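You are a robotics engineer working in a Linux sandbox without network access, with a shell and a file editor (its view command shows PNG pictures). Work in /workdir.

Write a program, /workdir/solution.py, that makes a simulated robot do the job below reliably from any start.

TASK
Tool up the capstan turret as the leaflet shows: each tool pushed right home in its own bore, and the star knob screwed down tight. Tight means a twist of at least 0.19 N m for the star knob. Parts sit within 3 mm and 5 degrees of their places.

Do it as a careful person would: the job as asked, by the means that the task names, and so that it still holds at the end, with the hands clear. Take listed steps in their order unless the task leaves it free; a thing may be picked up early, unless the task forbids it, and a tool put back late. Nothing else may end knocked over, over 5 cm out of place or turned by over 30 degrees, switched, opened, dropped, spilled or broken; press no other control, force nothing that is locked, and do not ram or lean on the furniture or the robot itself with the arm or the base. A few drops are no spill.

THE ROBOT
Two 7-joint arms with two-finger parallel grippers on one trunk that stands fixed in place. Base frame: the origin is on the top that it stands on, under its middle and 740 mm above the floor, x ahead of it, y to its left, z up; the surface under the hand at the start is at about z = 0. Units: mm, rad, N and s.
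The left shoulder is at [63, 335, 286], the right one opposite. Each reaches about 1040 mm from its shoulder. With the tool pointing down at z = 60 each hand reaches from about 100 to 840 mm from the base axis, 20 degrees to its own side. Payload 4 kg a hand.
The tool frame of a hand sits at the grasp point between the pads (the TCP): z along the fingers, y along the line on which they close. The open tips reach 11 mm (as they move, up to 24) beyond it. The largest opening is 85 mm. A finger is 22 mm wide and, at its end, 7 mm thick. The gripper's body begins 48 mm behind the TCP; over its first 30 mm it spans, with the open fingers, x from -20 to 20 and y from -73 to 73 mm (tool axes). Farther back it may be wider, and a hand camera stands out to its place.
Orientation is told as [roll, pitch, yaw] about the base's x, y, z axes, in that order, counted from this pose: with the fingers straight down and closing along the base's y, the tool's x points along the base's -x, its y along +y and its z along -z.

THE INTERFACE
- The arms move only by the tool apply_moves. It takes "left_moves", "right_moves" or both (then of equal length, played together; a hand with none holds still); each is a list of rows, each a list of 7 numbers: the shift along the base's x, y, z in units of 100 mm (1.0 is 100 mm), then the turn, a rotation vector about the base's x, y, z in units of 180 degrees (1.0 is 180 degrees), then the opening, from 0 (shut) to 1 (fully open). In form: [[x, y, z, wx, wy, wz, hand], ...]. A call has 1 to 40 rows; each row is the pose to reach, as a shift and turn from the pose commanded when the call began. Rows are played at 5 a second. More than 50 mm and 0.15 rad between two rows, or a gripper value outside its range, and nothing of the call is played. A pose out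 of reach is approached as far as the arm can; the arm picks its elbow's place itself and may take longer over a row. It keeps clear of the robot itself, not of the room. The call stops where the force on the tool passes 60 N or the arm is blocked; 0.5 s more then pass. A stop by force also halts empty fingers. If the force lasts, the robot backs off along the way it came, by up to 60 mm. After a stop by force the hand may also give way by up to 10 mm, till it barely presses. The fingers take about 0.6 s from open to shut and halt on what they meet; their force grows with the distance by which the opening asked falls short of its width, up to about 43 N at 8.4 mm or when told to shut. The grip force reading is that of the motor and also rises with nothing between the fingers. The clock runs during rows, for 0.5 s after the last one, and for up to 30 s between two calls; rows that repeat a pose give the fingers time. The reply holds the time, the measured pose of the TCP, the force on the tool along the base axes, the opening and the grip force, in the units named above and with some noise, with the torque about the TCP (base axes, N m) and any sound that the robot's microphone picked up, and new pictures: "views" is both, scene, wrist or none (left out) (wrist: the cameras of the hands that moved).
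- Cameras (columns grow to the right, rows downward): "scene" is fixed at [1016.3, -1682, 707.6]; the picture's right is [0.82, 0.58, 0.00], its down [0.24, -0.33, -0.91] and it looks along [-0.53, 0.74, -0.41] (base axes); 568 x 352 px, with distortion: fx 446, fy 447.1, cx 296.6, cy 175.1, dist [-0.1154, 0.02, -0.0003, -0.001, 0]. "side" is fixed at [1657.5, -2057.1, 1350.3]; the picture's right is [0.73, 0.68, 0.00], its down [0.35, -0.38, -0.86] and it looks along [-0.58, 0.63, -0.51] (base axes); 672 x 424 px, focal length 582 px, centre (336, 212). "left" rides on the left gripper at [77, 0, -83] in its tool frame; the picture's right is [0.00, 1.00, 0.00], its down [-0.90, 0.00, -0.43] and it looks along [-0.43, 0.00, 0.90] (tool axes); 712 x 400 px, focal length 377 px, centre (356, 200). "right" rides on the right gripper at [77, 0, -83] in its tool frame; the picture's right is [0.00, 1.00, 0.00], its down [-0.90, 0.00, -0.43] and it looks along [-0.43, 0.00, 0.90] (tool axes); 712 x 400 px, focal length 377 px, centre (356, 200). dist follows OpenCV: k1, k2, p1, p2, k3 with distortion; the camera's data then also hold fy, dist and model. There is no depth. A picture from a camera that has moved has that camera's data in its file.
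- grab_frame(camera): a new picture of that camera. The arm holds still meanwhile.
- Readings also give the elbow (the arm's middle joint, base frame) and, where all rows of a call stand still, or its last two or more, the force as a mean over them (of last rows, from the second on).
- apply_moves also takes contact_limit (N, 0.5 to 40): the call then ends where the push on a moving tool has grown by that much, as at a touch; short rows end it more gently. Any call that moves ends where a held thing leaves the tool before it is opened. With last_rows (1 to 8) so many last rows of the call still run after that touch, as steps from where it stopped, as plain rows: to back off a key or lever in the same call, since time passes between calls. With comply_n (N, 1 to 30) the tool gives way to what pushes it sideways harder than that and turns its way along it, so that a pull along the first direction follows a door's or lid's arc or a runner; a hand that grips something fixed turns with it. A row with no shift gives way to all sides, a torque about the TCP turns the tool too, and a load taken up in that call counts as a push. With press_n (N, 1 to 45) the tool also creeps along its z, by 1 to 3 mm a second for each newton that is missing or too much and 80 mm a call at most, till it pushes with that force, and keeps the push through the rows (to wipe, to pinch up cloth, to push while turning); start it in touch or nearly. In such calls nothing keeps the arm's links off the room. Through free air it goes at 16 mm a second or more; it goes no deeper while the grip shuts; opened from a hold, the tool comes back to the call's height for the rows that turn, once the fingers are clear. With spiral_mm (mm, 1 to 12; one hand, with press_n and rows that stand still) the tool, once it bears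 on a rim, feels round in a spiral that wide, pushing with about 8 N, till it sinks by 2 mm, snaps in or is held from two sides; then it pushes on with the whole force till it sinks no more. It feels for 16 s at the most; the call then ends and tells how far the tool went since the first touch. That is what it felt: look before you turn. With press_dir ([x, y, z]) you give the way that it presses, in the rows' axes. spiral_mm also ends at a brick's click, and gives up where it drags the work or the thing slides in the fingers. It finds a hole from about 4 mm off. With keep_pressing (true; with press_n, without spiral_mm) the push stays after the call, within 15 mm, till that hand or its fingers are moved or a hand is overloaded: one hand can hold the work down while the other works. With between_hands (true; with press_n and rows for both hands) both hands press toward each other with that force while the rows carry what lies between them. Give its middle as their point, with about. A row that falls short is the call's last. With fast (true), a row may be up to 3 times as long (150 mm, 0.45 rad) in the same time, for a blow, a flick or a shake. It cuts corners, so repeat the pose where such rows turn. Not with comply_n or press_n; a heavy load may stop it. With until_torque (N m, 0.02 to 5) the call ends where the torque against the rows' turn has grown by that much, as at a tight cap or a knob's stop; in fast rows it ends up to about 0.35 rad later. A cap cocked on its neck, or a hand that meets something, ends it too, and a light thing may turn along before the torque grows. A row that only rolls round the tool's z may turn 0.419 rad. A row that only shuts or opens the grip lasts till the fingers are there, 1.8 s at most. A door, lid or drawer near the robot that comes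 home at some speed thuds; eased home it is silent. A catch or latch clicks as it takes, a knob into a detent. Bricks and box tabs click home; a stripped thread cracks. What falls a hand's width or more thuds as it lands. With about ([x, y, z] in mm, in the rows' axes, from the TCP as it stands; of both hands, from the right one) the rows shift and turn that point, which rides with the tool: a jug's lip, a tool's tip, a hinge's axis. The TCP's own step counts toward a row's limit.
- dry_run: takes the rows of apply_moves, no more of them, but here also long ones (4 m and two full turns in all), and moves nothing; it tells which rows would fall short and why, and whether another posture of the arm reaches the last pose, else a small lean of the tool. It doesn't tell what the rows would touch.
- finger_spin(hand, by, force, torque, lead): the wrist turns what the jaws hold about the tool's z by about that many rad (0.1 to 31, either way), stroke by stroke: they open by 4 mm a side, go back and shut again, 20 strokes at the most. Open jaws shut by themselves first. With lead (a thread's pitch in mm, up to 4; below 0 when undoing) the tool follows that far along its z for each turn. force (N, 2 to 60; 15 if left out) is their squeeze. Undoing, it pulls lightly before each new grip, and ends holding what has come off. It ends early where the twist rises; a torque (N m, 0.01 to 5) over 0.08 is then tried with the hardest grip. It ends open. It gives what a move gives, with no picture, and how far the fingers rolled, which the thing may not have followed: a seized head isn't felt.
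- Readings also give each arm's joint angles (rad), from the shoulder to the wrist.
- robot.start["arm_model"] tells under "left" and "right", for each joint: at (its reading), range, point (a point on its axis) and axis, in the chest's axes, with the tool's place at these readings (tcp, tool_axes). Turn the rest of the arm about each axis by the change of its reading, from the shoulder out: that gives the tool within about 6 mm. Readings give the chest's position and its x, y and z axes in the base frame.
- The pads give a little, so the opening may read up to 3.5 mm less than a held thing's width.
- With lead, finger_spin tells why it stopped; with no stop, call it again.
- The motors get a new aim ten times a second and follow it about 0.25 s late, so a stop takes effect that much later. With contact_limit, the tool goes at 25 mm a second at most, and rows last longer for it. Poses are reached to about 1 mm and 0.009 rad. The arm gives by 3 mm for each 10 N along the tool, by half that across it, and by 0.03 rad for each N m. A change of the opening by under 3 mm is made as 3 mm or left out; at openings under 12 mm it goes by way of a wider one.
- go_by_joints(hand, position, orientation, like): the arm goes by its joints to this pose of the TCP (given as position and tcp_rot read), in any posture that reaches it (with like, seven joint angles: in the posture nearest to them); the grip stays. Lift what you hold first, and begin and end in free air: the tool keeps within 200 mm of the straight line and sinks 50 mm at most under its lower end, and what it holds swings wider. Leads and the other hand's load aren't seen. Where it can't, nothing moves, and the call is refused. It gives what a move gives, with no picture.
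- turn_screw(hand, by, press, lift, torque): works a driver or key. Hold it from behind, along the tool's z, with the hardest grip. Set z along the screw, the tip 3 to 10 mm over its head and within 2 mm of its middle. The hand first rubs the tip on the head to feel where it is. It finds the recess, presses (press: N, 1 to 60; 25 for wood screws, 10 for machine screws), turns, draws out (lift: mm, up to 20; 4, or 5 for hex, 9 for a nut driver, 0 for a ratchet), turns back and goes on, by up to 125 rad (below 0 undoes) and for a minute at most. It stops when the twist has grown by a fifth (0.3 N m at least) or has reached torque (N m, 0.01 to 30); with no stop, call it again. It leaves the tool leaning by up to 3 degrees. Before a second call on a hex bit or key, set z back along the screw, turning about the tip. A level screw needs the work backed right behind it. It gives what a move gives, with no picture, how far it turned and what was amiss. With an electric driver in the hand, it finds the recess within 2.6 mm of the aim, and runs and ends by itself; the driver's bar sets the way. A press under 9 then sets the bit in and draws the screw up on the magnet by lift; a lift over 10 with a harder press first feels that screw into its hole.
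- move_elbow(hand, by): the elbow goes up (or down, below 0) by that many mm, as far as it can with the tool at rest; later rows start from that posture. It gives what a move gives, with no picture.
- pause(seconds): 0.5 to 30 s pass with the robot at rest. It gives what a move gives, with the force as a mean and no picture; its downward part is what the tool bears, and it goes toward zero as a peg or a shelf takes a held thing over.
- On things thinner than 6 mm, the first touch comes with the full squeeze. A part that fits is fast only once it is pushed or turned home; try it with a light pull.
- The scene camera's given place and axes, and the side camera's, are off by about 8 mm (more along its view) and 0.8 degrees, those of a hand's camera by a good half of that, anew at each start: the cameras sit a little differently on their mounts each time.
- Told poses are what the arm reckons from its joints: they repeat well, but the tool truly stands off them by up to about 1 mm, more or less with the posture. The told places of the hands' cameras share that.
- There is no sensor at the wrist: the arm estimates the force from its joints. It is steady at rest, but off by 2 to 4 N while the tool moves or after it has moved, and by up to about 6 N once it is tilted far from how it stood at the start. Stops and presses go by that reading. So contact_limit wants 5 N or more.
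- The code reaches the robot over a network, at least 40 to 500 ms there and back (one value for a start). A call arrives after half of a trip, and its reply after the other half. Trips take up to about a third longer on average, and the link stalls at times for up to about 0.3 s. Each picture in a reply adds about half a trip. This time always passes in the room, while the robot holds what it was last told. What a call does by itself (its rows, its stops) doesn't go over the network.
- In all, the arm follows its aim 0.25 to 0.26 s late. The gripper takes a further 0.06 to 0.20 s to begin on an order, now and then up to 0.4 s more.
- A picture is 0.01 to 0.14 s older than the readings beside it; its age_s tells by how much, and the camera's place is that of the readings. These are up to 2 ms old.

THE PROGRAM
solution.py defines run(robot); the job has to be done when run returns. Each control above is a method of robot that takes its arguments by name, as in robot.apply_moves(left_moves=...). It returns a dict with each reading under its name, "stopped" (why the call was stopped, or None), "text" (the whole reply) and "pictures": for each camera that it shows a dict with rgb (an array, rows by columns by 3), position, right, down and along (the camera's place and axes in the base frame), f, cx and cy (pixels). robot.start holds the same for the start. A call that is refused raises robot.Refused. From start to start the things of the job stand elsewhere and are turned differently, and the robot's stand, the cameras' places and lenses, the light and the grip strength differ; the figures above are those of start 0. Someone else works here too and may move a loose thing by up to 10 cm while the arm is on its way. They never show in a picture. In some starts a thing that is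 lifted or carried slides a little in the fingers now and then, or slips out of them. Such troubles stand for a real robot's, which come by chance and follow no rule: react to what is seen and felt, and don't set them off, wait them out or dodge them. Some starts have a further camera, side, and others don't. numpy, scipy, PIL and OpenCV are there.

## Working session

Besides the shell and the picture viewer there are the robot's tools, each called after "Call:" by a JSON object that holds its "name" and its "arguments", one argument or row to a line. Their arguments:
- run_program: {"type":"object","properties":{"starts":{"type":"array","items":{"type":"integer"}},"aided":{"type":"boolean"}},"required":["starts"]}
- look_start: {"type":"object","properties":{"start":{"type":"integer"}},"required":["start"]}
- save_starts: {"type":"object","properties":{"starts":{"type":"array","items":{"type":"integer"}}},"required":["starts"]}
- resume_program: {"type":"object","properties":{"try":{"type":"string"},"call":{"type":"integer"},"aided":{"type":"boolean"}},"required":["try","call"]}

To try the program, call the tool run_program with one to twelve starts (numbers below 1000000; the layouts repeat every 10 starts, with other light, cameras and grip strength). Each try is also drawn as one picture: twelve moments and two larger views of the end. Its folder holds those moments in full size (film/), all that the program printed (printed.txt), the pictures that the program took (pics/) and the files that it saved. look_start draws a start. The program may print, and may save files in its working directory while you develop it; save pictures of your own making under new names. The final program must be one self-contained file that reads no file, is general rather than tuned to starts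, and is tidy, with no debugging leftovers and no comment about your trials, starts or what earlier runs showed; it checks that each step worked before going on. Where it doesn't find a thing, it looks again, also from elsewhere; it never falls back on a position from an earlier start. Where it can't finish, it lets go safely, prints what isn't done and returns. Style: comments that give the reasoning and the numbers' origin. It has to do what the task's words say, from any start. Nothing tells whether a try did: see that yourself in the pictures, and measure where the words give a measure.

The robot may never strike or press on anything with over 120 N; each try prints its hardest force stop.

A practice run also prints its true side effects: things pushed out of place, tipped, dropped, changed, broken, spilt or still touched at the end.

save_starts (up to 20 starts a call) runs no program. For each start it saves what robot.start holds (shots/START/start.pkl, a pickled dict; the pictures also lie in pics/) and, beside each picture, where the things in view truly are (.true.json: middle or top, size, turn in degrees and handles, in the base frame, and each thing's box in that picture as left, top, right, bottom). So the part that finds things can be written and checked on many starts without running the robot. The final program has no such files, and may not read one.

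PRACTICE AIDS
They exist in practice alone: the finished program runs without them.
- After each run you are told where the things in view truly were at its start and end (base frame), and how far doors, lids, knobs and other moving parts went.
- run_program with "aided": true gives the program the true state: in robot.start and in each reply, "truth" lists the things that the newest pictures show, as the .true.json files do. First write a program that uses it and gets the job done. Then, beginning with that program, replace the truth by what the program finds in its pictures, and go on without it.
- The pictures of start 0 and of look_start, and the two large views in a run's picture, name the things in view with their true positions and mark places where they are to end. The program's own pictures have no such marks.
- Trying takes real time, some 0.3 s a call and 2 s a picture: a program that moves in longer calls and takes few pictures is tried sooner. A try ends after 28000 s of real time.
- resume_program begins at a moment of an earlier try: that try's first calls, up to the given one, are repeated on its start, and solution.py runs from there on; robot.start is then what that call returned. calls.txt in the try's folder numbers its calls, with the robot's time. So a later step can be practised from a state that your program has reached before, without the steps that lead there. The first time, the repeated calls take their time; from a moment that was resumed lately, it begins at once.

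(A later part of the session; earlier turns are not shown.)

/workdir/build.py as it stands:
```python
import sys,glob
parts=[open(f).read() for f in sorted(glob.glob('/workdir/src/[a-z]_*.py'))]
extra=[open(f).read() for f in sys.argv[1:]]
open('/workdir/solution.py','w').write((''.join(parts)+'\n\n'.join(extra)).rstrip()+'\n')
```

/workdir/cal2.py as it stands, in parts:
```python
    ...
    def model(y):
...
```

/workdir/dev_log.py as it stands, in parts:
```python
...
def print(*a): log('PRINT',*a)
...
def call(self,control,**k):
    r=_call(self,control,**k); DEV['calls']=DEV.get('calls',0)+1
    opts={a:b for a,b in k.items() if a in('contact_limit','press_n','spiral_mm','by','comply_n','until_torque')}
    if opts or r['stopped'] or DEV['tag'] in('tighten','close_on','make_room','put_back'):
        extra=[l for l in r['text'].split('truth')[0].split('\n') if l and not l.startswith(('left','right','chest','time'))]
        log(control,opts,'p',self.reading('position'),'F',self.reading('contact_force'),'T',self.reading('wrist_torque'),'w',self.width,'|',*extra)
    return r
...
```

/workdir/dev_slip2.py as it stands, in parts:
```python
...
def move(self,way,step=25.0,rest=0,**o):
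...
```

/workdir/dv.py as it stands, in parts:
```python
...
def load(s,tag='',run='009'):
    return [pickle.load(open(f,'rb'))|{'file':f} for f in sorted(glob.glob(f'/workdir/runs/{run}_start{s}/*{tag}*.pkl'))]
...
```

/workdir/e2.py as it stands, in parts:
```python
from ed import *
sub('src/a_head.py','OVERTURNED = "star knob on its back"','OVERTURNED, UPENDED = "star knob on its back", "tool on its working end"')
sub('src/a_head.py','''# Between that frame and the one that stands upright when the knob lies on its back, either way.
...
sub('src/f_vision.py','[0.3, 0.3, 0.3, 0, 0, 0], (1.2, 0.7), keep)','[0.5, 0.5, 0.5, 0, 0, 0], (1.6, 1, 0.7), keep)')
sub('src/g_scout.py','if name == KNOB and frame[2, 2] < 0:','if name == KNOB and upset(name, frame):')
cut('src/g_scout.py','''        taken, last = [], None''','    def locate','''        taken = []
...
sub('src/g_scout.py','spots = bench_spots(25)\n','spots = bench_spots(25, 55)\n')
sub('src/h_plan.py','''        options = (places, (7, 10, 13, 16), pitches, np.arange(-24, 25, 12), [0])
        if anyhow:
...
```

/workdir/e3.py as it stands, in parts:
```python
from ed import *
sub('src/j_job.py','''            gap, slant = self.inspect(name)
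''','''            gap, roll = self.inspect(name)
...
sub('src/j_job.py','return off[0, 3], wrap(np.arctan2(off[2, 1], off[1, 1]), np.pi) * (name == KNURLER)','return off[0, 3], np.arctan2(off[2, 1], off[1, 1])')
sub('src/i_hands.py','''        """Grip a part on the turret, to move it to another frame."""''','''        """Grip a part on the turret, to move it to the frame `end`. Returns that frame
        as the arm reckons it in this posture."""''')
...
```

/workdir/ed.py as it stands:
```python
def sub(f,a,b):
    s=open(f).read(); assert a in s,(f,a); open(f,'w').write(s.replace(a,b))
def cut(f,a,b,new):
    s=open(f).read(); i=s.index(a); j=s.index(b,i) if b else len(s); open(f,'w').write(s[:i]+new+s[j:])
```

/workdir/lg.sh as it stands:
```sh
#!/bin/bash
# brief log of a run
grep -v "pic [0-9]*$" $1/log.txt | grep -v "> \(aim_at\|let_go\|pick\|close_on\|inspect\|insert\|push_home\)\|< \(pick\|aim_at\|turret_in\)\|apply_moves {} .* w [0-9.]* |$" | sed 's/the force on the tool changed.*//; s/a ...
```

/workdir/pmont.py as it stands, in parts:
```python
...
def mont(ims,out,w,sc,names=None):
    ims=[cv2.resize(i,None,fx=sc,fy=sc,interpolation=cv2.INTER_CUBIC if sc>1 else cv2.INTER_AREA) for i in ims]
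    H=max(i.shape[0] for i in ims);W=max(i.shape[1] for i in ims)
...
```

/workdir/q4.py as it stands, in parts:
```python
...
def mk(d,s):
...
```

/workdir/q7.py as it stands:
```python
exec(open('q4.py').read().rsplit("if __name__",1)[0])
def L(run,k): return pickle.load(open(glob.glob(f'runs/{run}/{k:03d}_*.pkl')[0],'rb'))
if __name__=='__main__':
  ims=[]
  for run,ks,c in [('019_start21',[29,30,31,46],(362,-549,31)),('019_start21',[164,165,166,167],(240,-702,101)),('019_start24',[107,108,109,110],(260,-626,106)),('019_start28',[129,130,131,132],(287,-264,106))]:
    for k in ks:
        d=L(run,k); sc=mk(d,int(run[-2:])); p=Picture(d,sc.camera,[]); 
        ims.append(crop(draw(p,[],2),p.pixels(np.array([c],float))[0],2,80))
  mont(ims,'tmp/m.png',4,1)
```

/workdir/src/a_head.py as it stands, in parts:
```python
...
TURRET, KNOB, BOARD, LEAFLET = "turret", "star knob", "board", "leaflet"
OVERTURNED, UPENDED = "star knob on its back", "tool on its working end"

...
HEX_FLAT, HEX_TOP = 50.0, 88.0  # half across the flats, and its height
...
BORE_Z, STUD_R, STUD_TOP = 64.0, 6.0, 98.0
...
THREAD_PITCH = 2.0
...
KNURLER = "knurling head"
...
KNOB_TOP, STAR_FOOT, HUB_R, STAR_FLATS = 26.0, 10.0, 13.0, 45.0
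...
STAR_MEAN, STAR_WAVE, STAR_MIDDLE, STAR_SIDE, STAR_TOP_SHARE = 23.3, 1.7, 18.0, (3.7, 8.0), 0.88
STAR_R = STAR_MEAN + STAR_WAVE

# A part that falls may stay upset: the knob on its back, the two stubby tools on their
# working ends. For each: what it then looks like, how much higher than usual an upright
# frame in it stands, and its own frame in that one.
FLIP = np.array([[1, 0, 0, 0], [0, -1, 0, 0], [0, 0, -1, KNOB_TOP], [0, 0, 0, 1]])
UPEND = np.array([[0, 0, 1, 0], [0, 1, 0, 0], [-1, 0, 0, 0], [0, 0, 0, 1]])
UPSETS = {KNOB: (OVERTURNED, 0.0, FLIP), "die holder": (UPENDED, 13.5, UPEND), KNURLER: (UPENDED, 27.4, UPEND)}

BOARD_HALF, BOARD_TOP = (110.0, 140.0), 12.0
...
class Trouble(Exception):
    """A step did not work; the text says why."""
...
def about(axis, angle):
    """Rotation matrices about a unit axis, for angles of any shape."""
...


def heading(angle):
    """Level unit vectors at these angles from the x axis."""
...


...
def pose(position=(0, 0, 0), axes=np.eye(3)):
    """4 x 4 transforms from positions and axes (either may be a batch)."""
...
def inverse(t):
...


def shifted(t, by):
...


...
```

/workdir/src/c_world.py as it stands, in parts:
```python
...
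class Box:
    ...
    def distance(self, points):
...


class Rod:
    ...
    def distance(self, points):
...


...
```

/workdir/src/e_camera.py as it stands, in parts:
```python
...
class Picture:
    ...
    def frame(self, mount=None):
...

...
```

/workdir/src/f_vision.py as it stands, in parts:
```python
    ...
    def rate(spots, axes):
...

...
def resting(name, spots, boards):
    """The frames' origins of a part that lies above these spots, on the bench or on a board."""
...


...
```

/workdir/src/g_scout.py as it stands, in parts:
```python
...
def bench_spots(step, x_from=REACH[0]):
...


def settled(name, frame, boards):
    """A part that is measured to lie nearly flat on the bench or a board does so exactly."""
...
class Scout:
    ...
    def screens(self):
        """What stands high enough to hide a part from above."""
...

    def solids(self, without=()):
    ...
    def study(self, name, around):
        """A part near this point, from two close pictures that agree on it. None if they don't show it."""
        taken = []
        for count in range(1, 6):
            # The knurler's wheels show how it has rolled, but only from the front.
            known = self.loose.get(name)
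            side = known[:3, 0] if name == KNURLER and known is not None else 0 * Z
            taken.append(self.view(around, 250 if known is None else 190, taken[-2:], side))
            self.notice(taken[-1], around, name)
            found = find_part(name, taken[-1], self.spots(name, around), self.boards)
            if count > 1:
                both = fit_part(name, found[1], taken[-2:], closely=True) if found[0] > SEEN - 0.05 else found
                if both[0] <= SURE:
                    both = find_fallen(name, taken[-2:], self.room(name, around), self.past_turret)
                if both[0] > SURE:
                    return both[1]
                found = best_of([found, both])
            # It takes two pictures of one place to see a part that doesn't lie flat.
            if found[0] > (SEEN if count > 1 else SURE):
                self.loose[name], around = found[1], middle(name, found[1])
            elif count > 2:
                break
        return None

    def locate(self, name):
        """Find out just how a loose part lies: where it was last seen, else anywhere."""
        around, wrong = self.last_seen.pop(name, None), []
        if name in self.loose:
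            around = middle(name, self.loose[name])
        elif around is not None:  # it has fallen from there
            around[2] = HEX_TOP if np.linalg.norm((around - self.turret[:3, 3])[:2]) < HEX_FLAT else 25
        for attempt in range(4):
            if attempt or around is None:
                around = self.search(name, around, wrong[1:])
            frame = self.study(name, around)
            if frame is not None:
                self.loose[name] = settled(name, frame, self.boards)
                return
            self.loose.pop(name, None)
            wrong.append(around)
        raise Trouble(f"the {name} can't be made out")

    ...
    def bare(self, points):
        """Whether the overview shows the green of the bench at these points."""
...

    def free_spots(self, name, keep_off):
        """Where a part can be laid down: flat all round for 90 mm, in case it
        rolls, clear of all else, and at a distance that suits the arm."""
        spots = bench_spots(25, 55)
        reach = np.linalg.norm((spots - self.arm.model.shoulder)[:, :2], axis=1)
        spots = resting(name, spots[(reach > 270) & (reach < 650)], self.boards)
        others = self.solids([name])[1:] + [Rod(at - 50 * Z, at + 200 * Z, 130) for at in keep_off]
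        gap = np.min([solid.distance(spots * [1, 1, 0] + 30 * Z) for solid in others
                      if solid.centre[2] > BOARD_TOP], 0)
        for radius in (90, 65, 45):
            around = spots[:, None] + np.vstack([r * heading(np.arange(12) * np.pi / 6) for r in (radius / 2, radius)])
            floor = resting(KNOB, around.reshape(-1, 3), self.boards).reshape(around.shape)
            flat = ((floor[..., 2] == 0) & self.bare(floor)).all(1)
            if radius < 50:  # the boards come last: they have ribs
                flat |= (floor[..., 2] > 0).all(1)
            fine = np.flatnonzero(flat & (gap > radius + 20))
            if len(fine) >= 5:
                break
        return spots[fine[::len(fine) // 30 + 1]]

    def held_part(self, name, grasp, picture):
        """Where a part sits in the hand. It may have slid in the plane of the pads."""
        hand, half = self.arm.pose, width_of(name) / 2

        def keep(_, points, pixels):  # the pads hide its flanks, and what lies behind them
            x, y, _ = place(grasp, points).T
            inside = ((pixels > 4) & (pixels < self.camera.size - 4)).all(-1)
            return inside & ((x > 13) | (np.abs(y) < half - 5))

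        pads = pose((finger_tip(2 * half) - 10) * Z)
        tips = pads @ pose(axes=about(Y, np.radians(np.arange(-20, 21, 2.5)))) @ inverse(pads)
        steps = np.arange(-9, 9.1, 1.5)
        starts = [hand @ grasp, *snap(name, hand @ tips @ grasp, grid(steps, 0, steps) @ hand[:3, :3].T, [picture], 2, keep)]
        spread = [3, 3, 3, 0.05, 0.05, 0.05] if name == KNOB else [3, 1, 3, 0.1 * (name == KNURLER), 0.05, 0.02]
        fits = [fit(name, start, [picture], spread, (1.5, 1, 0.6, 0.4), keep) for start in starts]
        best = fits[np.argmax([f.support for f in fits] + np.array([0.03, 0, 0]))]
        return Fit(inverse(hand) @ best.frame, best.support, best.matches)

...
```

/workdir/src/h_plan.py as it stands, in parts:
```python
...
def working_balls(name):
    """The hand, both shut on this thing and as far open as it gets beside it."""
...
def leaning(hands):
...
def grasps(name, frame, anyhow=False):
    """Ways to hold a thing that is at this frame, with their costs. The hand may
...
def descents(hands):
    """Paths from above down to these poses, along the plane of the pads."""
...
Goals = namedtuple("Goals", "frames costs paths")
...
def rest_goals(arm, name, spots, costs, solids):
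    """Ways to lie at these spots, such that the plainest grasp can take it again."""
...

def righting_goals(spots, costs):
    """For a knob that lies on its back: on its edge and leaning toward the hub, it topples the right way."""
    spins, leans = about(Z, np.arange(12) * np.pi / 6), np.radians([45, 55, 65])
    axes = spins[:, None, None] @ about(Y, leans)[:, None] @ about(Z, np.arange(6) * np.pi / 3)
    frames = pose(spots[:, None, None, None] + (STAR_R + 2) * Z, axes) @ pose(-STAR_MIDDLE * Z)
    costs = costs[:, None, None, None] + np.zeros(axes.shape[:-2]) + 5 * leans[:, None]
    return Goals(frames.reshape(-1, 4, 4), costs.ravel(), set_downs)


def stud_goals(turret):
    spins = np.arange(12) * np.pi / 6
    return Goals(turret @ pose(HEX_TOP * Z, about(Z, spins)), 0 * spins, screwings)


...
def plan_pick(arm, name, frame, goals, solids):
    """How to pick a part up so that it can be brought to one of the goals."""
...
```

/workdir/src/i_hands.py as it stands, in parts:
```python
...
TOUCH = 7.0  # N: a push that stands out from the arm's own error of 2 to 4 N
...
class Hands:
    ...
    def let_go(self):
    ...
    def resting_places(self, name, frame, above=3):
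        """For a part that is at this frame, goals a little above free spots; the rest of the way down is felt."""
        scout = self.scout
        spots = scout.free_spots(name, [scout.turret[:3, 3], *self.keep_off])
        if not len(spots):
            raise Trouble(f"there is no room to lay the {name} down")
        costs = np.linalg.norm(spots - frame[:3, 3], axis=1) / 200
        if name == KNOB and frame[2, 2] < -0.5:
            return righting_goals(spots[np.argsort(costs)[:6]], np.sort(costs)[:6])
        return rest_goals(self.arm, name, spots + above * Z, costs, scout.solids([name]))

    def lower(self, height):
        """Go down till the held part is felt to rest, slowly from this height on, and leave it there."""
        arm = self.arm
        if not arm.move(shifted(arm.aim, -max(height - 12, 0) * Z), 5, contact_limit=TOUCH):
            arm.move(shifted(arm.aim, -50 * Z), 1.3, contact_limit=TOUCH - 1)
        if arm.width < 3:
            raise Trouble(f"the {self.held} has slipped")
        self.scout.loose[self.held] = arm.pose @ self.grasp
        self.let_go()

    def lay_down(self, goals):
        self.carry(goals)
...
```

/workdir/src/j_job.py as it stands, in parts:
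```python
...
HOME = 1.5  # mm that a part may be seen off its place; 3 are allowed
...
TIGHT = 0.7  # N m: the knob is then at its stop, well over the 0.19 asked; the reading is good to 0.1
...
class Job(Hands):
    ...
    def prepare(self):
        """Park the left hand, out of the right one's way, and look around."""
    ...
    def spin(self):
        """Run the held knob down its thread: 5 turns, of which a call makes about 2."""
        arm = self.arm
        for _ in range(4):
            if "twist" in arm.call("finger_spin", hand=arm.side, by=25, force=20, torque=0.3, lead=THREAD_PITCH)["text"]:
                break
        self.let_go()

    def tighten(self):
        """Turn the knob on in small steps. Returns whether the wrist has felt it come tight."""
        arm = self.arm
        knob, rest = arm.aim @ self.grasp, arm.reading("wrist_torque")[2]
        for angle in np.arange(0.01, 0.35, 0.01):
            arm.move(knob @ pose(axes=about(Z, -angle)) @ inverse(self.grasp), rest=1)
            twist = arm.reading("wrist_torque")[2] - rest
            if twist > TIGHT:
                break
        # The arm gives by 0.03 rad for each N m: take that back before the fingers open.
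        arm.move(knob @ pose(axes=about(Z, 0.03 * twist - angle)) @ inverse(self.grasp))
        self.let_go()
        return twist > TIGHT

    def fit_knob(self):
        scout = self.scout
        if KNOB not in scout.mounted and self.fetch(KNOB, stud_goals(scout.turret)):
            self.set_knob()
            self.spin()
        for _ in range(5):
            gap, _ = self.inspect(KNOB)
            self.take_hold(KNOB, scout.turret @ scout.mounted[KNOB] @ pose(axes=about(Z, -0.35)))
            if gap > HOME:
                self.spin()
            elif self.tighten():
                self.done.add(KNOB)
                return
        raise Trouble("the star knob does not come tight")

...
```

```bash
cd /workdir && cut -c1-260 runs/021_start21/log.txt | tail -32
```

```text
2077.8 > take_hold star knob [ 222.9 -709.5   87.5] rpy[ -0.1   0.  109.5]
2083.7  < begin Plan(grasp [ 0.   0.  27.3] rpy[  0.  -0. -90.] goal [ 222.9 -709.5   87.5] rpy[ -0.1   0.  109.5]) cpu 0.5
2083.7  > close_on star knob [ 222.9 -709.5   87.5] rpy[ -0.1   0.  109.5] [ 0.   0.  27.3] rpy[-180.    0.  -90.]
2083.7   pic 0
2085.9   apply_moves {} p [ 222.4 -709.1  200.4] F [-1.1 -0.9  3.1] T [ 0.29 -0.11 -0.07] w 56.6 |
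2086.9   apply_moves {} p [ 222.3 -709.4  199.5] F [-1.1  0.2  0.7] T [ 0.09 -0.07 -0.01] w 56.6 |
2091.3   apply_moves {'contact_limit': 10.0} p [ 222.4 -709.3  114.5] F [-1.3 -0.2  3.2] T [0.28 0.02 0.12] w 56.6 |
2093.2   apply_moves {} p [ 222.5 -709.5  114.9] F [-1.5 -0.3  3.4] T [0.29 0.02 0.12] w 44.9 |
2093.2 < take_hold [ 222.8 -709.5   87.4] rpy[ -0.1   0.  109.4] cpu 0.7
2094.6 apply_moves {} p [ 222.8 -709.6  115.7] F [-1.1 -1.   2.9] T [ 0.51  0.02 -0.07] w 44.9 |
2095.9 apply_moves {} p [ 222.6 -709.5  117.7] F [-1.7  0.8  2.4] T [ 0.21 -0.07 -0.15] w 44.9 |
2097.3 apply_moves {} p [ 222.4 -708.9  120.1] F [-0.9  1.4  4.1] T [ 0.27  0.09 -0.26] w 44.9 |
2098.7 apply_moves {} p [ 222.4 -708.9  120.1] F [-0.2 -0.1  1.7] T [ 0.28  0.09 -0.26] w 44.9 |
2098.7 pic 1 TRUTH ('capstan ', [220.0, -685.0, 49.0], 97.0) ('star kno', [223.0, -710.0, 108.0], -11.0)
2098.7 < held_part Fit(0.60 [ 0.9 -0.2 25. ] rpy[-179.2    0.1  -90.3]) cpu 0.1
2098.7 Fit(0.60 [ 0.9 -0.2 25. ] rpy[-179.2    0.1  -90.3])
2100.6 apply_moves {} p [ 222.4 -708.9  120.1] F [-0.4  0.3  4.3] T [ 0.29  0.1  -0.26] w 44.9 |
2102.0 apply_moves {} p [ 222.4 -708.9  120.1] F [-0.9  1.4  8.4] T [ 0.32  0.11 -0.26] w 44.9 |
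2103.4 apply_moves {} p [ 222.4 -708.9  120.1] F [-1.1  1.9 10.6] T [ 0.36  0.11 -0.26] w 44.9 |
2104.8 apply_moves {} p [ 222.4 -708.9  120.1] F [-1.7  3.1 14.6] T [ 0.38  0.12 -0.26] w 44.9 |
2142.1 finger_spin {'by': 10} p [ 221.6 -709.   118.2] F [-1.2  0.7  2.7] T [ 0.12 -0.08 -0.03] w 66.7 | fingers rolled: 10.001 strokes: 4
2142.1 > let_go
2146.1 > inspect star knob
2149.1  pic 2
2155.1  pic 3
2155.1  < turret_in Fit(0.85 [ 222.1 -708.8   -0.5] rpy[-0.  -0.  96.7]) cpu 0.1
2155.1  < turret_in Fit(0.82 [ 222.5 -708.8   -0.9] rpy[ 0.  -0.  96.5]) cpu 0.1
2155.1  < mounted_part [0.67, '[-0.   0.1 91.8] rpy[-0.2 -0.3 40. ]'] cpu 0.2
2155.1 < inspect [3.84, 0] cpu 0.8
```

```bash
cd /workdir && ./lg.sh runs/020_start21 190 | awk '$1>325 && $1<860' | grep -v "^ *[0-9.]* *{} p" | head -50; echo; ./lg.sh runs/020_start13 170 | awk '$1>1279' | head -24;  ./lg.sh runs/020_start13 190 | awk '$1>190 && $1<215' | head -24; grep -n "pic\|study\|search" runs/020_start24/log.txt | awk -F: '$2+0>803' | head -12
```

```text
 325.6    {'cl': 14.0} p [ 332.2 -583.5   84.5] F [ 0.5 -0.1 -3.2] T [0.12 0.35 0.07] w 41.0 |
 325.6   DROP die holder row 26/39 at [ 323. -590.   76.]
 326.9    {'cl': 14.0} p [ 340.4 -594.5   85.3] F [-0.1  0.7  1.3] T [-0.05  0.4  -0.07] w 49.1 |
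 331.9 PRINT the die holder did not get to its place (dev drop); trying again
 331.9 > recover
 337.5 > fit_tool die holder
 337.5  > locate die holder
 339.5    LANDED die holder [408.0, -557.0, 31.0] -160.0
 355.8   < study [ 406.7 -556.1   33.4] rpy[168.8  89.8 168.8]
 355.8  < caught False
 355.8   < begin None
 355.8  > move_aside die holder
 355.8    < begin None
 355.8  < move_aside False
 355.8  > locate knurling head
 369.8   < study None
 369.8   > search knurling head [ 405.94 -548.06   38.73] []
 375.0   < search [ 412.31 -554.94   39.6 ]
 403.3   < study None
 403.3   > search knurling head [ 412.31 -554.94   39.6 ] [array([ 412.31, -554.94,   39.6 ])]
 428.6   < search [  362.27 -1001.32    30.15]
 440.7   < study [ 368.1 -995.    29.3] rpy[  -0.8    0.2 -133.3]
 440.7  > move_aside knurling head
 454.3    < begin Plan(grasp [21.9  0.   2.5] rpy[-0.8 24.   0. ] goal [ 355.  -145.    21.6] rpy[  0.   0. 120.])
 461.7      {'cl': 10.0} p [  354.  -1008.5    40.9] F [ 0.4 -0.4  3. ] T [0.01 0.05 0.  ] w 47.2 |
 463.1    pic 44 TRUTH ('capstan ', [221.0, -685.0, 49.0], 97.0) ('knurling', [363.0, -1002.0, 31.0], -134.0)
 463.1    < held_part Fit(0.56 [22.4  0.   2.4] rpy[ 179.   -24.7 -179.7])
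 463.1   > lay_down Goals
 463.1    carry way 119 z 42..85
 474.1     {'cl': 14.0} p [ 331.7 -841.2   85.2] F [ 0.3  0.8 -2.4] T [-0.08  0.17  0.01] w 37.1 |
 483.9     {'cl': 14.0} p [ 347.2 -619.8   85.1] F [-1.4 -0.6 -2.4] T [ 0.05 -0.12  0.07] w 37.1 |
 493.2     {'cl': 14.0} p [ 329.2 -408.4   85.1] F [-0.4 -0.2 -1.7] T [ 0.22  0.09 -0.11] w 37.1 |
 501.8     {'cl': 14.0} p [ 331.8 -210.3   85.1] F [-0.1 -0.1 -2.3] T [0.17 0.   0.05] w 37.1 |
 509.6     {'cl': 14.0} p [ 364.3 -161.7   42.2] F [-1.   1.4 -1.3] T [ 0.11 -0.1   0.08] w 37.1 |
 510.6     {'cl': 7.0} p [ 364.4 -161.7   42.3] F [-1.   1.5 -1.2] T [ 0.11 -0.1   0.07] w 37.1 |
 513.5     {'cl': 6.0} p [ 364.2 -161.7   32.9] F [-0.9  2.  -2.8] T [-0.11 -0.02  0.09] w 37.1 | stopped in row 11 (right hand): 
 518.4  < move_aside True
 518.4  > locate die holder
 529.3   < study [ 406.7 -556.5   33.5] rpy[178.6  89.4 178.6]
 529.3  < caught False
 529.3   < begin None
 529.3  > move_aside die holder
 529.3    < begin None
 529.3  < move_aside False
 529.3  > locate knurling head
 557.8   < study None
 557.8   > search knurling head [ 398.68 -555.75   38.44] []
 563.9   < search [ 411.87 -555.     39.44]
 592.5   < study None
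 592.5   > search knurling head [ 411.87 -555.     39.44] [array([ 411.87, -555.  ,   39.44])]

1280.4   {'cl': 14.0} p [ 287.7 -312.9  131.4] F [-1.3 -0.7  0.3] T [ 0.35 -0.01 -0.01] w 52.8 |
1285.0 PRINT the star knob did not get to its place (dev drop); trying again
1285.0 > recover
1289.6 > locate star knob
1294.4   LANDED star knob [282.0, -201.0, 13.0] -6.0
1307.0  < study [ 281.6 -201.5   26.1] rpy[178.2   0.2  54.2]
1307.0 < caught False
1307.0  < begin None
1307.0 > move_aside star knob
1307.0   < begin None
1307.0 < move_aside False
1307.0 PRINT no grasp brings the star knob to its place; trying again
1307.0 > recover
1311.1 > locate star knob
1326.7  < study [ 282.2 -201.9   26.5] rpy[-179.4   -0.5   54.3]
1326.7 < caught False
1326.7  < begin None
1326.7 > move_aside star knob
1326.7   < begin None
1326.7 < move_aside False
1326.7 PRINT no grasp brings the star knob to its place; trying again
1326.7 > recover
1331.2 > locate star knob
1347.4  < study [ 282.5 -201.4   26.2] rpy[-179.6    0.2   54. ]
 192.8   < study [ 329.2 -290.2   18. ] rpy[   1.1   -0.1 -128.4]
 192.8  > move_aside knurling head
 204.4    < begin Plan(grasp [21.4  0.   5.6] rpy[ 1.1 12.  -0. ] goal [230.  180.   21.6] rpy[   0.    0. -150.])
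 211.0      {'cl': 10.0} p [ 316.5 -305.2   28.3] F [-0.9  0.3  2. ] T [ 0.1  -0.16  0.24] w 47.1 |
 213.4 PRINT the fingers did not close on the knurling head as they should; trying again
 213.4 > recover
370: 817.2   pic 68
372: 825.4   pic 69
373: 848.5   pic 70
374: 848.5  < study None cpu 13.8
375: 848.5  > search star knob [ 251.59 -610.07   25.  ] []
376: 859.1   pic 71
377: 863.3   pic 72
378: 870.1   pic 73
379: 880.1   pic 74
380: 888.9   pic 75
381: 906.0   pic 76
382: 915.4   pic 77
```

```bash
cd /workdir && awk '$1>204 && $1<240' runs/020_start13/log.txt | cut -c1-200; awk '$1>690 && $1<790' runs/020_start21/log.txt | cut -c1-200 | grep -v "{} p"; cat > q9.py <<'EOF'
exec(open('q7.py').read().rsplit("if __name__",1)[0])
ims=[]
for k in (68,69,70):
    d=L('020_start24',k); sc=mk(d,24); p=Picture(d,sc.camera,[]); ims.append(p.rgb)
d=L('020_start13',L.__defaults__ or int(sorted(glob.glob('runs/020_start13/*locate.pkl'))[-1].split('/')[-1][:3])); ims.append(d['rgb'])
mont(ims,'tmp/m.png',2,1)
EOF
python q9.py
```

```text
 204.4    < begin Plan(grasp [21.4  0.   5.6] rpy[ 1.1 12.  -0. ] goal [230.  180.   21.6] rpy[   0.    0. -150.]) cpu 1.5
 204.4    > close_on knurling head [ 329.2 -290.2   18.6] rpy[   1.1   -0.  -128.4] [21.4  0.   5.6] rpy[-178.9  -12.  -180. ]
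 204.4     pic 16
 206.0     apply_moves {} p [ 317.7 -305.5  113.9] F [-0.2 -0.2  2.1] T [0.07 0.05 0.09] w 47.1 |
 206.8     apply_moves {} p [ 316.9 -304.6  113.6] F [-0.7 -0.5  1.2] T [ 0.03 -0.12  0.05] w 47.1 |
 211.0     apply_moves {'contact_limit': 10.0} p [ 316.5 -305.2   28.3] F [-0.9  0.3  2. ] T [ 0.1  -0.16  0.24] w 47.1 |
 212.2     apply_moves {} p [ 316.7 -305.2   28.2] F [-0.8  1.3  1.7] T [-0.1  -0.13  0.12] w 0.0 |
 213.4     apply_moves {} p [ 316.8 -305.2   28.2] F [-0.8  1.3  1.5] T [-0.11 -0.12  0.11] w 47.7 |
 213.4 PRINT the fingers did not close on the knurling head as they should; trying again
 213.4 > recover
 215.9 > make_room
 215.9  < room_wanted [ 88.64 -15.59   0.  ] cpu 6.3
 215.9  > locate knurling head
 231.8    pic 17
 235.6    pic 18
 697.1     apply_moves {'contact_limit': 10.0} p [ 406.9 -567.2   24.4] F [ 0.  -1.1  1.2] T [-0.1   0.32 -0.02] w 51.1 |
 699.0    pic 68 TRUTH ('capstan ', [221.0, -685.0, 49.0], 97.0) ('die hold', [408.0, -557.0, 31.0], -21.0)
 699.0    < held_part Fit(0.59 [14.5  0.   3.7] rpy[ 90.4 -37.1 178.9]) cpu 0.1
 699.0   < pick True cpu 1.0
 699.0   > lay_down Goals
 699.0    carry way 57 z 45..118 cpu 0.5
 709.7    apply_moves {'contact_limit': 14.0} p [ 341.4 -483.2   86.6] F [-0.6  0.2 -2.5] T [-0.05  0.19 -0.09] w 41.3 |
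 719.9    apply_moves {'contact_limit': 14.0} p [ 315.  -248.7   94.3] F [-1.  -0.6 -2.4] T [ 0.18 -0.28  0.02] w 41.3 |
 727.2    apply_moves {'contact_limit': 14.0} p [ 360.4 -152.7   68.5] F [-2.7  0.4 -1.5] T [ 0.13 -0.13  0.04] w 41.3 | stopped in row 20 (right hand): the force on the tool changed by as much as was
 727.2 PRINT the die holder did not get to its place (stopped in row 20 (right hand): the force on the tool changed by as much as was asked; the commanded pose now lies on the row's line, as far along
 727.2 > recover
 728.7  pic 69 TRUTH ('capstan ', [221.0, -685.0, 49.0], 97.0) ('die hold', [357.0, -146.0, 58.0], -59.0)
 728.7  < held_part Fit(0.63 [14.6 -0.   2.6] rpy[ 90.  -37.9 179.5]) cpu 0.1
 728.7  > lay_down Goals
 728.7   carry way 12 z 50..88 cpu 0.2
 734.8   apply_moves {'contact_limit': 14.0} p [ 361.4 -151.9   69. ] F [-1.3  1.4 -3.4] T [-0.24 -0.26  0.05] w 41.3 | stopped in row 16 (right hand): the force on the tool changed by as much as was 
 736.0  apply_moves {'contact_limit': 7.0} p [ 360.7 -151.4   69. ] F [-1.9  1.1 -2.5] T [ 0.05 -0.19  0.17] w 41.3 | stopped in row 2 (right hand): the force on the tool changed by as much as was ask
 736.0  > let_go
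 741.1 > refit_turret
 748.2  pic 70
 753.9  pic 71
 753.9  < turret_in Fit(0.78 [ 222.3 -708.7    0.4] rpy[-0.  -0.  96.8]) cpu 0.0
 753.9  < turret_in Fit(0.82 [ 222.8 -708.7   -0.1] rpy[-0.  -0.  96.6]) cpu 0.0
 753.9 < refit_turret ['Picture', 'Picture'] cpu 1.0
 753.9 > fit_tool knurling head
 753.9  > locate knurling head
 757.7    pic 72
 764.4    pic 73
 777.9    pic 74
 777.9   < study None cpu 3.7
 777.9   > search knurling head [ 406.14 -564.13   38.91] []
 787.0    pic 75
```

View /workdir/tmp/m.png

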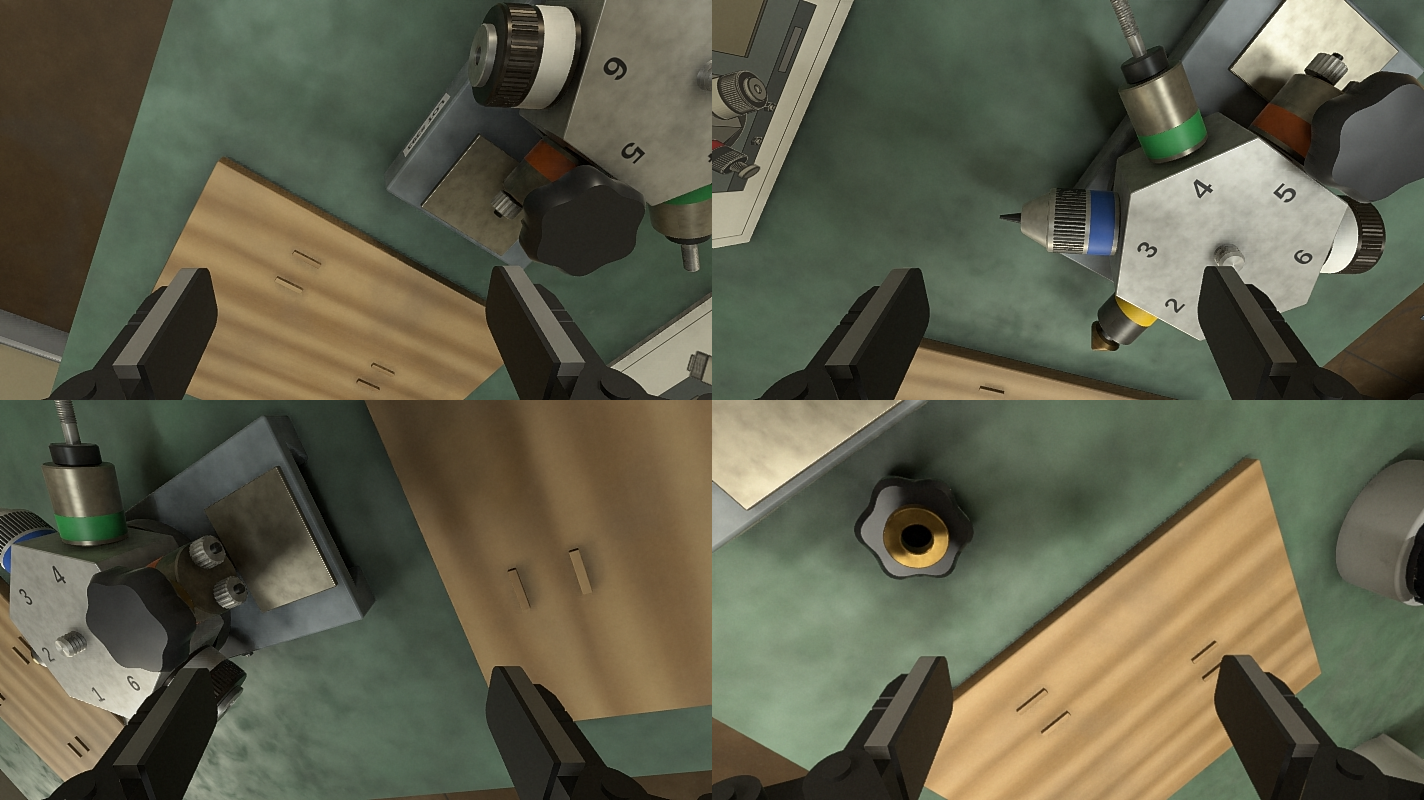

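```bash
cd /workdir && cat > e4.py <<'EOF'
from ed import *
sub('src/a_head.py','"tool on its working end"','"die holder on its face"')
sub('src/a_head.py','''the knob on its back, the two stubby tools on their
# working ends. For each: what it then looks like, how much higher than usual an upright
# frame in it stands, and its own frame in that one.''','''the knob on its back, the stubby die holder on its
# face. For each: what it then looks like, how much higher than usual an upright frame
# in it stands, and its own frame in that one.''')
sub('src/a_head.py',', KNURLER: (UPENDED, 27.4, UPEND)}','}')
sub('src/g_scout.py','''            around[2] = HEX_TOP if np.linalg.norm((around - self.turret[:3, 3])[:2]) < HEX_FLAT else 25
        for attempt in range(4):
            if attempt or around is None:
''','''            around[2] = np.interp(np.linalg.norm((around - self.turret[:3, 3])[:2]), [70, 140], [HEX_TOP, 25])
        for attempt in range(5):
            if attempt == 2:  # a search finds only what lies flat
                around = self.turret[:3, 3] + HEX_TOP * Z
            elif attempt or around is None:
''')
sub('src/g_scout.py','250 if known is None else 190','270 if known is None else 190')
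cut('src/g_scout.py','    def free_spots','    def held_part','''    def free_spots(self, name, near, keep_off):
        """Where a part can be laid down, with costs: clear of all else, at a distance that
        suits the arm, not far from `near`, and flat all round in case it rolls."""
        spots = bench_spots(25, 55)
        reach = np.linalg.norm((spots - self.arm.model.shoulder)[:, :2], axis=1)
        spots = resting(name, spots[(reach > 270) & (reach < 650)], self.boards)
        others = self.solids([name])[1:] + [Rod(at - 50 * Z, at + 200 * Z, 130) for at in keep_off]
        gap = np.min([solid.distance(spots * [1, 1, 0] + 30 * Z) for solid in others
                      if solid.centre[2] > BOARD_TOP], 0)
        costs, ring = np.full(len(spots), np.inf), heading(np.arange(12) * np.pi / 6)
        for radius, cost in ((45, 4), (65, 2), (90, 0)):
            around = spots[:, None] + radius * np.vstack([ring / 2, ring])
            floor = resting(KNOB, around.reshape(-1, 3), self.boards).reshape(around.shape)
            costs[(floor[..., 2] > 0).all(1) & (gap > radius + 20)] = cost + 5  # the boards have ribs
            costs[((floor[..., 2] == 0) & self.bare(floor)).all(1) & (gap > radius + 20)] = cost
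        costs = costs * (0.3 if name == KNOB else 1) + np.linalg.norm(spots - near, axis=1) / 200
        best = np.argsort(costs)[:min(np.isfinite(costs).sum(), 60):2]
        return spots[best], costs[best]

''')
cut('src/i_hands.py','        spots = scout.free_spots(name','    def lower','''        spots, costs = scout.free_spots(name, frame[:3, 3], [scout.turret[:3, 3], *self.keep_off])
        if not len(spots):
            raise Trouble(f"there is no room to lay the {name} down")
        if name == KNOB and frame[2, 2] < -0.5:
            return righting_goals(spots[:16:2], costs[:16:2])
        return rest_goals(self.arm, name, spots + above * Z, costs, scout.solids([name]))

''')
cut('src/h_plan.py','def righting_goals','def stud_goals','''def righting_goals(spots, costs):
    """For a knob that lies on its back: on its edge and leaning toward the hub, it topples the right
    way. Where the hand can't tip so far, the knob is first brought into the open as it is."""
    spins, leans = about(Z, np.arange(12) * np.pi / 6), np.radians([45, 55, 65, 180])
    heights, extra = np.array([STAR_R + 2] * 3 + [11]), 5 * leans
    axes = spins[:, None, None] @ about(Y, leans)[:, None] @ about(Z, np.arange(6) * np.pi / 3)
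    frames = pose(spots[:, None, None, None] + heights[:, None, None] * Z, axes) @ pose(-STAR_MIDDLE * Z)
    costs = costs[:, None, None, None] + np.zeros(axes.shape[:-2]) + extra[:, None]
    return Goals(frames.reshape(-1, 4, 4), costs.ravel(), set_downs)


''')
sub('src/j_job.py','''            if "twist" in arm.call("finger_spin", hand=arm.side, by=25, force=20, torque=0.3, lead=THREAD_PITCH)["text"]:
                break
''','''            reply = arm.call("finger_spin", hand=arm.side, by=25, force=20, torque=0.3, lead=THREAD_PITCH)
            if "twist" in reply["text"] or arm.width < 3:
                break
''')
sub('src/j_job.py','''        self.let_go()
        return twist > TIGHT
''','''        return twist > TIGHT
''')
sub('src/j_job.py','''            if gap > HOME:
                self.spin()
            elif self.tighten():
                self.done.add(KNOB)
                return
''','''            if gap < HOME:
                if self.tighten():
                    self.let_go()
                    self.done.add(KNOB)
                    return
                # It may have dropped past the thread. Lift it, unless the thread holds it, and set it on anew.
                arm.move(shifted(arm.aim, (STUD_TOP - HEX_TOP + 2) * Z), 0.6, contact_limit=TOUCH - 1)
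                arm.move(shifted(arm.pose, -6 * Z), 0.6, contact_limit=TOUCH - 1)
            self.spin()
''')
sub('src/j_job.py','''    def fit_knob(self):
        scout = self.scout
''','''    def fit_knob(self):
        scout, arm = self.scout, self.arm
''')
EOF
PYTHONPATH=. python e4.py; python build.py; cat > q10.py <<'EOF'
exec(open('q7.py').read().rsplit("if __name__",1)[0])
f=sorted(glob.glob('runs/020_start13/*locate.pkl'))[-1]; d=pickle.load(open(f,'rb')); sc=mk(d,13); arm=sc.arm; n=KNOB
sc.overview=[Picture(pickle.load(open(g,'rb')),sc.camera,sc.screens()) for g in sorted(glob.glob('runs/020_start13/*prepare.pkl'))]
fr=settled(n,sc.loose[n],sc.boards); fr=pose([282,-201,26],about(Z,.95)@about(X,np.pi)); sc.loose[n]=fr
arm.reply=dict(arm.reply); arm.reply['right_joint angles']=d['q']
spots,costs=sc.free_spots(n,fr[:3,3],[sc.turret[:3,3]]); print(np.c_[spots,costs][:16:2])
g=righting_goals(spots[:16:2],costs[:16:2])
held,c=grasps(n,fr,True); cost,q=arm.rate(descents(fr@inverse(held)),sc.solids([n]),working_balls(n),1.5)
ok=np.isfinite(cost); print(ok.sum(),len(ok),np.unique(np.degrees(leaning(fr@inverse(held[ok]))).round(),return_counts=True))
t0=time.time(); pl=plan_pick(arm,n,fr,g,sc.solids([n])); print(pl and (pl.path[3],pl.goal),time.time()-t0)
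EOF
python q10.py
```

```text
[[ 280.   -170.      0.      1.4 ]
 [ 280.    -20.     12.      2.41]
 [ 230.    180.      0.      2.53]
 [ 230.      5.     12.      2.56]
 [ 230.    205.      0.      2.65]
 [ 255.    -45.     12.      2.89]
 [ 305.    -20.     12.      3.01]
 [ 155.    155.      0.      3.09]]
16 396 (array([ 0., 36., 48.]), array([6, 6, 4]))
(array([[   0.1 ,    1.  ,    0.  ,  282.  ],
       [   1.  ,   -0.1 ,   -0.  , -201.  ],
       [  -0.  ,    0.  ,   -1.  ,   23.29],
       [   0.  ,    0.  ,    0.  ,    1.  ]]), array([[   0.,    1.,    0.,  280.],
       [   1.,   -0.,   -0., -170.],
       [  -0.,    0.,   -1.,   29.],
       [   0.,    0.,    0.,    1.]])) 1.7672393321990967
```

```bash
cd /workdir && cat > e5.py <<'EOF'
from ed import *
cut('src/h_plan.py','def righting_goals','def stud_goals','''def righting_goals(spots, costs, here):
    """For a knob that lies on its back: on its edge and leaning toward the hub, it topples the
    right way. Where the hand can't tip so far, the knob is first laid somewhere else as it is."""
    spins, leans = about(Z, np.arange(12) * np.pi / 6), np.radians([45, 55, 65, 180])
    heights = np.where(leans < 2, STAR_R + 2, KNOB_TOP - STAR_MIDDLE + 3)
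    axes = spins[:, None, None] @ about(Y, leans)[:, None] @ about(Z, np.arange(6) * np.pi / 3)
    frames = pose(spots[:, None, None, None] + heights[:, None, None] * Z, axes) @ pose(-STAR_MIDDLE * Z)
    costs = costs[:, None] + 5 * leans + 20 * np.outer(np.linalg.norm(spots - here, axis=1) < 100, leans > 2)
    return Goals(frames.reshape(-1, 4, 4), np.broadcast_to(costs[:, None, :, None], frames.shape[:-2]).ravel(), set_downs)


''')
sub('src/i_hands.py','righting_goals(spots[:16:2], costs[:16:2])','righting_goals(spots[:16:2], costs[:16:2], frame[:3, 3])')
sub('q10.py','costs[:16:2])','costs[:16:2],fr[:3,3])')
EOF
PYTHONPATH=. python e5.py; python build.py; python q10.py | tail -9; cat > q11.py <<'EOF'
exec(open('q7.py').read().rsplit("if __name__",1)[0])
# where on the bench can an overturned knob be righted at once?
for run in ('020_start13','020_start21'):
    f=sorted(glob.glob(f'runs/{run}/*locate.pkl'))[-1]; d=pickle.load(open(f,'rb')); sc=mk(d,int(run[-2:])); arm=sc.arm; n=KNOB
    sc.overview=[Picture(pickle.load(open(g,'rb')),sc.camera,sc.screens()) for g in sorted(glob.glob(f'runs/{run}/*prepare.pkl'))]
    arm.reply=dict(arm.reply); arm.reply['right_joint angles']=d['q']; rng=np.random.default_rng(0); out=[]
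    while len(out)<14:
        p=resting(n,np.array([[rng.uniform(100,450),rng.uniform(-950,50),0]]),sc.boards)[0]
        if min(s.distance(p[None]+20*Z)[0] for s in sc.solids([n]) if s.centre[2]>12)<27: continue
        fr=pose(p+26*Z,about(Z,rng.uniform(0,1))@about(X,np.pi)); sc.loose[n]=fr
        spots,costs=sc.free_spots(n,fr[:3,3],[sc.turret[:3,3]]); t0=time.time()
        pl=plan_pick(arm,n,fr,righting_goals(spots[:16:2],costs[:16:2],fr[:3,3]),sc.solids([n])); out.append(1)
        print(p.round(),pl and (np.degrees(np.arccos(pl.goal[2,2])).round(),pl.goal[:2,3].round()),'%.1f'%(time.time()-t0))
EOF
python q11.py
```

```text
 [ 155.    155.      0.      3.09]]
16 396 (array([ 0., 36., 48.]), array([6, 6, 4]))
(array([[   0.1 ,    1.  ,    0.  ,  282.  ],
       [   1.  ,   -0.1 ,   -0.  , -201.  ],
       [  -0.  ,    0.  ,   -1.  ,   23.29],
       [   0.  ,    0.  ,    0.  ,    1.  ]]), array([[  0.87,   0.5 ,   0.  , 280.  ],
       [  0.5 ,  -0.87,  -0.  , -20.  ],
       [  0.  ,   0.  ,  -1.  ,  41.  ],
       [  0.  ,   0.  ,   0.  ,   1.  ]])) 1.1458213329315186
[ 323. -680.   12.] (np.float64(65.0), array([ 319., -812.])) 1.4
[ 106. -137.    0.] (np.float64(180.0), array([ 280., -170.])) 0.6
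[290. -15.  12.] (np.float64(65.0), array([269., -28.])) 1.4
[101. -93.   0.] None 0.3
[ 355. -774.    0.] (np.float64(180.0), array([ 280., -845.])) 0.4
[ 290. -650.   12.] (np.float64(65.0), array([ 294., -812.])) 1.0
[ 110. -826.    0.] (np.float64(65.0), array([  91., -812.])) 0.6
[234.  47.  12.] (np.float64(65.0), array([246., 180.])) 1.0
[ 341. -561.   12.] (np.float64(65.0), array([ 319., -812.])) 1.6
[ 209. -464.    0.] (np.float64(180.0), array([ 205., -620.])) 0.6
[ 427. -592.    0.] (np.float64(65.0), array([ 319., -812.])) 1.2
[ 218. -558.   12.] (np.float64(65.0), array([ 246., -620.])) 1.8
[ 180. -327.    0.] None 0.2
[ 391. -163.    0.] (np.float64(65.0), array([ 369., -178.])) 1.2
[ 323. -680.    0.] (np.float64(65.0), array([ 419., -612.])) 0.7
[ 106. -137.    0.] (np.float64(65.0), array([196., -70.])) 0.4
[ 312. -221.    0.] (np.float64(65.0), array([ 319., -178.])) 0.9
[ 427. -134.    0.] (np.float64(65.0), array([ 369., -153.])) 1.1
[ 400. -916.   12.] (np.float64(65.0), array([ 405., -829.])) 1.0
[161. -87.   0.] (np.float64(65.0), array([196., -70.])) 0.6
[ 205. -527.    0.] None 0.5
[ 143. -279.    0.] (np.float64(65.0), array([ 294., -178.])) 0.3
[ 315. -566.    0.] (np.float64(65.0), array([ 346., -545.])) 1.0
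[ 443. -264.    0.] (np.float64(65.0), array([ 369., -178.])) 0.7
[ 341. -561.    0.] (np.float64(65.0), array([ 346., -545.])) 0.9
[ 353. -425.   12.] (np.float64(65.0), array([ 369., -178.])) 1.1
[270. -61.   0.] (np.float64(65.0), array([294., -78.])) 1.0
[ 225. -378.   12.] (np.float64(65.0), array([ 294., -178.])) 0.9
```

```bash
cd /workdir && cat src/b_kin.py; awk 'length>112{print FILENAME":"FNR": "length}' src/*.py; python - <<'EOF'
import ast,re
s=open('/workdir/solution.py').read(); t=ast.parse(s)
names=[n.id for n in ast.walk(t) if isinstance(n,ast.Name) and isinstance(n.ctx,ast.Store)]+[n.name for n in ast.walk(t) if isinstance(n,(ast.FunctionDef,ast.ClassDef))]+[n.attr for n in ast.walk(t) if isinstance(n,ast.Attribute) and isinstance(n.ctx,ast.Store)]
print([n for n in set(names) if len(re.findall(r'\b'+n+r'\b',s))<2])
for f in ast.walk(t):
    if isinstance(f,ast.FunctionDef):
        st={n.id for n in ast.walk(f) if isinstance(n,ast.Name) and isinstance(n.ctx,ast.Store)}|{a.arg for a in f.args.args}
        ld={n.id for n in ast.walk(f) if isinstance(n,ast.Name) and isinstance(n.ctx,ast.Load)}
        u=st-ld-{'_','self'}
        if u: print(f.name,u)
EOF
```

```text
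# ----------------------------------------------------------------- kinematics

FINGERS_DOWN = np.diag([-1.0, 1.0, -1.0])  # the tool's axes at orientation zero
LENS = pose([77, 0, -83], np.stack([Y, -0.9023 * X - 0.4311 * Z, -0.4311 * X + 0.9023 * Z], -1))


class Kinematics:
    """One arm, from robot.start["arm_model"]: a ball shoulder, an elbow and a
    ball wrist, but for offsets of a few mm between the links."""

    SWIVELS = np.radians([0, -15, 15, -30, 30, -50, 50])  # 0: elbow straight up
    LIMIT_MARGIN = np.array([0.15, 0.15, 0.15, 0.04, 0.15, 0.08, 0.2])

    def __init__(self, model, chest):
        # Undo the readings: at all joints zero the arm stands straight up.
        t, points, axes = pose(chest), [], []
        for point, axis, angle in zip(np.array(model["point"]), unit(model["axis"]), model["at"]):
            points.append(place(t, point[None])[0])
            axes.append(t[:3, :3] @ axis)
            back = about(axis, -angle)
            t = t @ pose(point - back @ point, back)
        tcp = t @ pose(model["tcp"], Rotation.from_matrix(np.transpose(model["tool_axes"])).as_matrix())
        side = unit(axes[1] * [1, 1, 0])
        self.axes = np.stack([np.cross(side, Z), side, Z], -1)
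        self.signs = np.sign([a @ (side if i % 2 else Z) for i, a in enumerate(axes)])
        self.foot = points[0]
        self.links = np.diff(points + [tcp[:3, 3]], axis=0) @ self.axes
        self.tool = self.axes.T @ tcp[:3, :3]
        self.shoulder = np.array([*points[0][:2], points[1][2]])
        self.upper, self.fore, self.wrist = self.links[1:].reshape(3, 2, 3)[..., 2].sum(1)
        self.low, self.high = np.transpose(model["range"])

    def forward(self, q):
        """The tool's poses and the places of the seven joints."""
        axes, points = self.axes, [np.broadcast_to(self.foot, np.shape(q)[:-1] + (3,))]
        for i, angle in enumerate(np.moveaxis(q * self.signs, -1, 0)):
            axes = axes @ about(Y if i % 2 else Z, angle)
            points.append(points[-1] + axes @ self.links[i])
        return pose(points[-1], axes @ self.tool), np.stack(points[:-1], -2)

    def _ideal(self, position, axes, swivel):
        """Closed-form angles of the arm without its offsets, and whether it reaches."""
        to_wrist = (position - self.wrist * axes[..., 2] - self.shoulder) @ self.axes
        reach, line = np.linalg.norm(to_wrist, axis=-1), unit(to_wrist)
        cos_elbow = (reach ** 2 - self.upper ** 2 - self.fore ** 2) / (2 * self.upper * self.fore)
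        elbow = np.arccos(np.clip(cos_elbow, -1, 1))
        rise = np.arctan2(self.fore * np.sin(elbow), self.upper + self.fore * np.cos(elbow))[..., None]
        up = unit(Z - line * line[..., 2:])
        out = up * np.cos(swivel)[..., None] + np.cross(line, up) * np.sin(swivel)[..., None]
        upper, hinge = line * np.cos(rise) + out * np.sin(rise), np.cross(out, line)
        arm = np.stack([np.cross(hinge, upper), hinge, upper], -1)
        hand = np.swapaxes(arm @ about(Y, elbow), -1, -2) @ self.axes.T @ axes @ self.tool.T

        def euler(m):
            return [np.arctan2(m[..., 1, 2], m[..., 0, 2]), np.arccos(np.clip(m[..., 2, 2], -1, 1)),
                    np.arctan2(m[..., 2, 1], -m[..., 2, 0])]

        angles = np.stack(euler(arm) + [elbow] + euler(hand), -1)
        # A ball joint has two solutions: take the one that twists its link least.
        for first, twist in ((0, 2), (4, 4)):
            other = angles[..., first:first + 3] * [1, -1, 1] + [np.pi, 0, np.pi]
            flip = np.abs(angles[..., twist, None]) > np.pi / 2
            angles[..., first:first + 3] = np.where(flip, wrap(other), angles[..., first:first + 3])
        return angles * self.signs, cos_elbow < 0.97  # not quite stretched

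    def postures(self, poses):
        """For each pose and swivel: the joint angles, and a cost that grows
        toward the joints' ends and is infinite where the pose isn't reached."""
        wanted, axes = poses[..., None, :3, 3], poses[..., None, :3, :3]
        aim = wanted + np.zeros((len(self.SWIVELS), 3))
        for _ in range(3):  # aim off by what the offsets add
            q, reached = self._ideal(aim, axes, self.SWIVELS)
            miss = wanted - self.forward(q)[0][..., :3, 3]
            aim = aim + miss
        room = np.minimum(q - self.low, self.high - q) - self.LIMIT_MARGIN
        cost = (np.clip(1 - room / 0.35, 0, 1) ** 2).sum(-1) + self.SWIVELS ** 2
        fine = reached & (room > 0).all(-1) & (np.linalg.norm(miss, axis=-1) < 6)
        return q, np.where(fine, cost, np.inf)

    def follow(self, paths):
        """As postures, for paths (..., steps, 4, 4) that are to be followed
        with one swivel and without a jump of any joint."""
        q, cost = self.postures(paths)
        jumps = (np.abs(np.diff(q, axis=-3)) > 1.3).any((-1, -3))
        return np.swapaxes(q, -2, -3), np.where(jumps, np.inf, cost.max(-2))


src/d_hand.py:147: 124
src/f_vision.py:49: 121
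src/f_vision.py:129: 118
src/f_vision.py:134: 117
src/f_vision.py:155: 117
src/g_scout.py:239: 113
src/g_scout.py:265: 114
src/g_scout.py:312: 125
src/g_scout.py:362: 116
src/h_plan.py:52: 114
src/h_plan.py:125: 122
src/h_plan.py:186: 119
src/h_plan.py:191: 117
src/i_hands.py:111: 114
src/i_hands.py:135: 113
src/j_job.py:89: 119
src/j_job.py:106: 113
['run']
snap {'score'}
```

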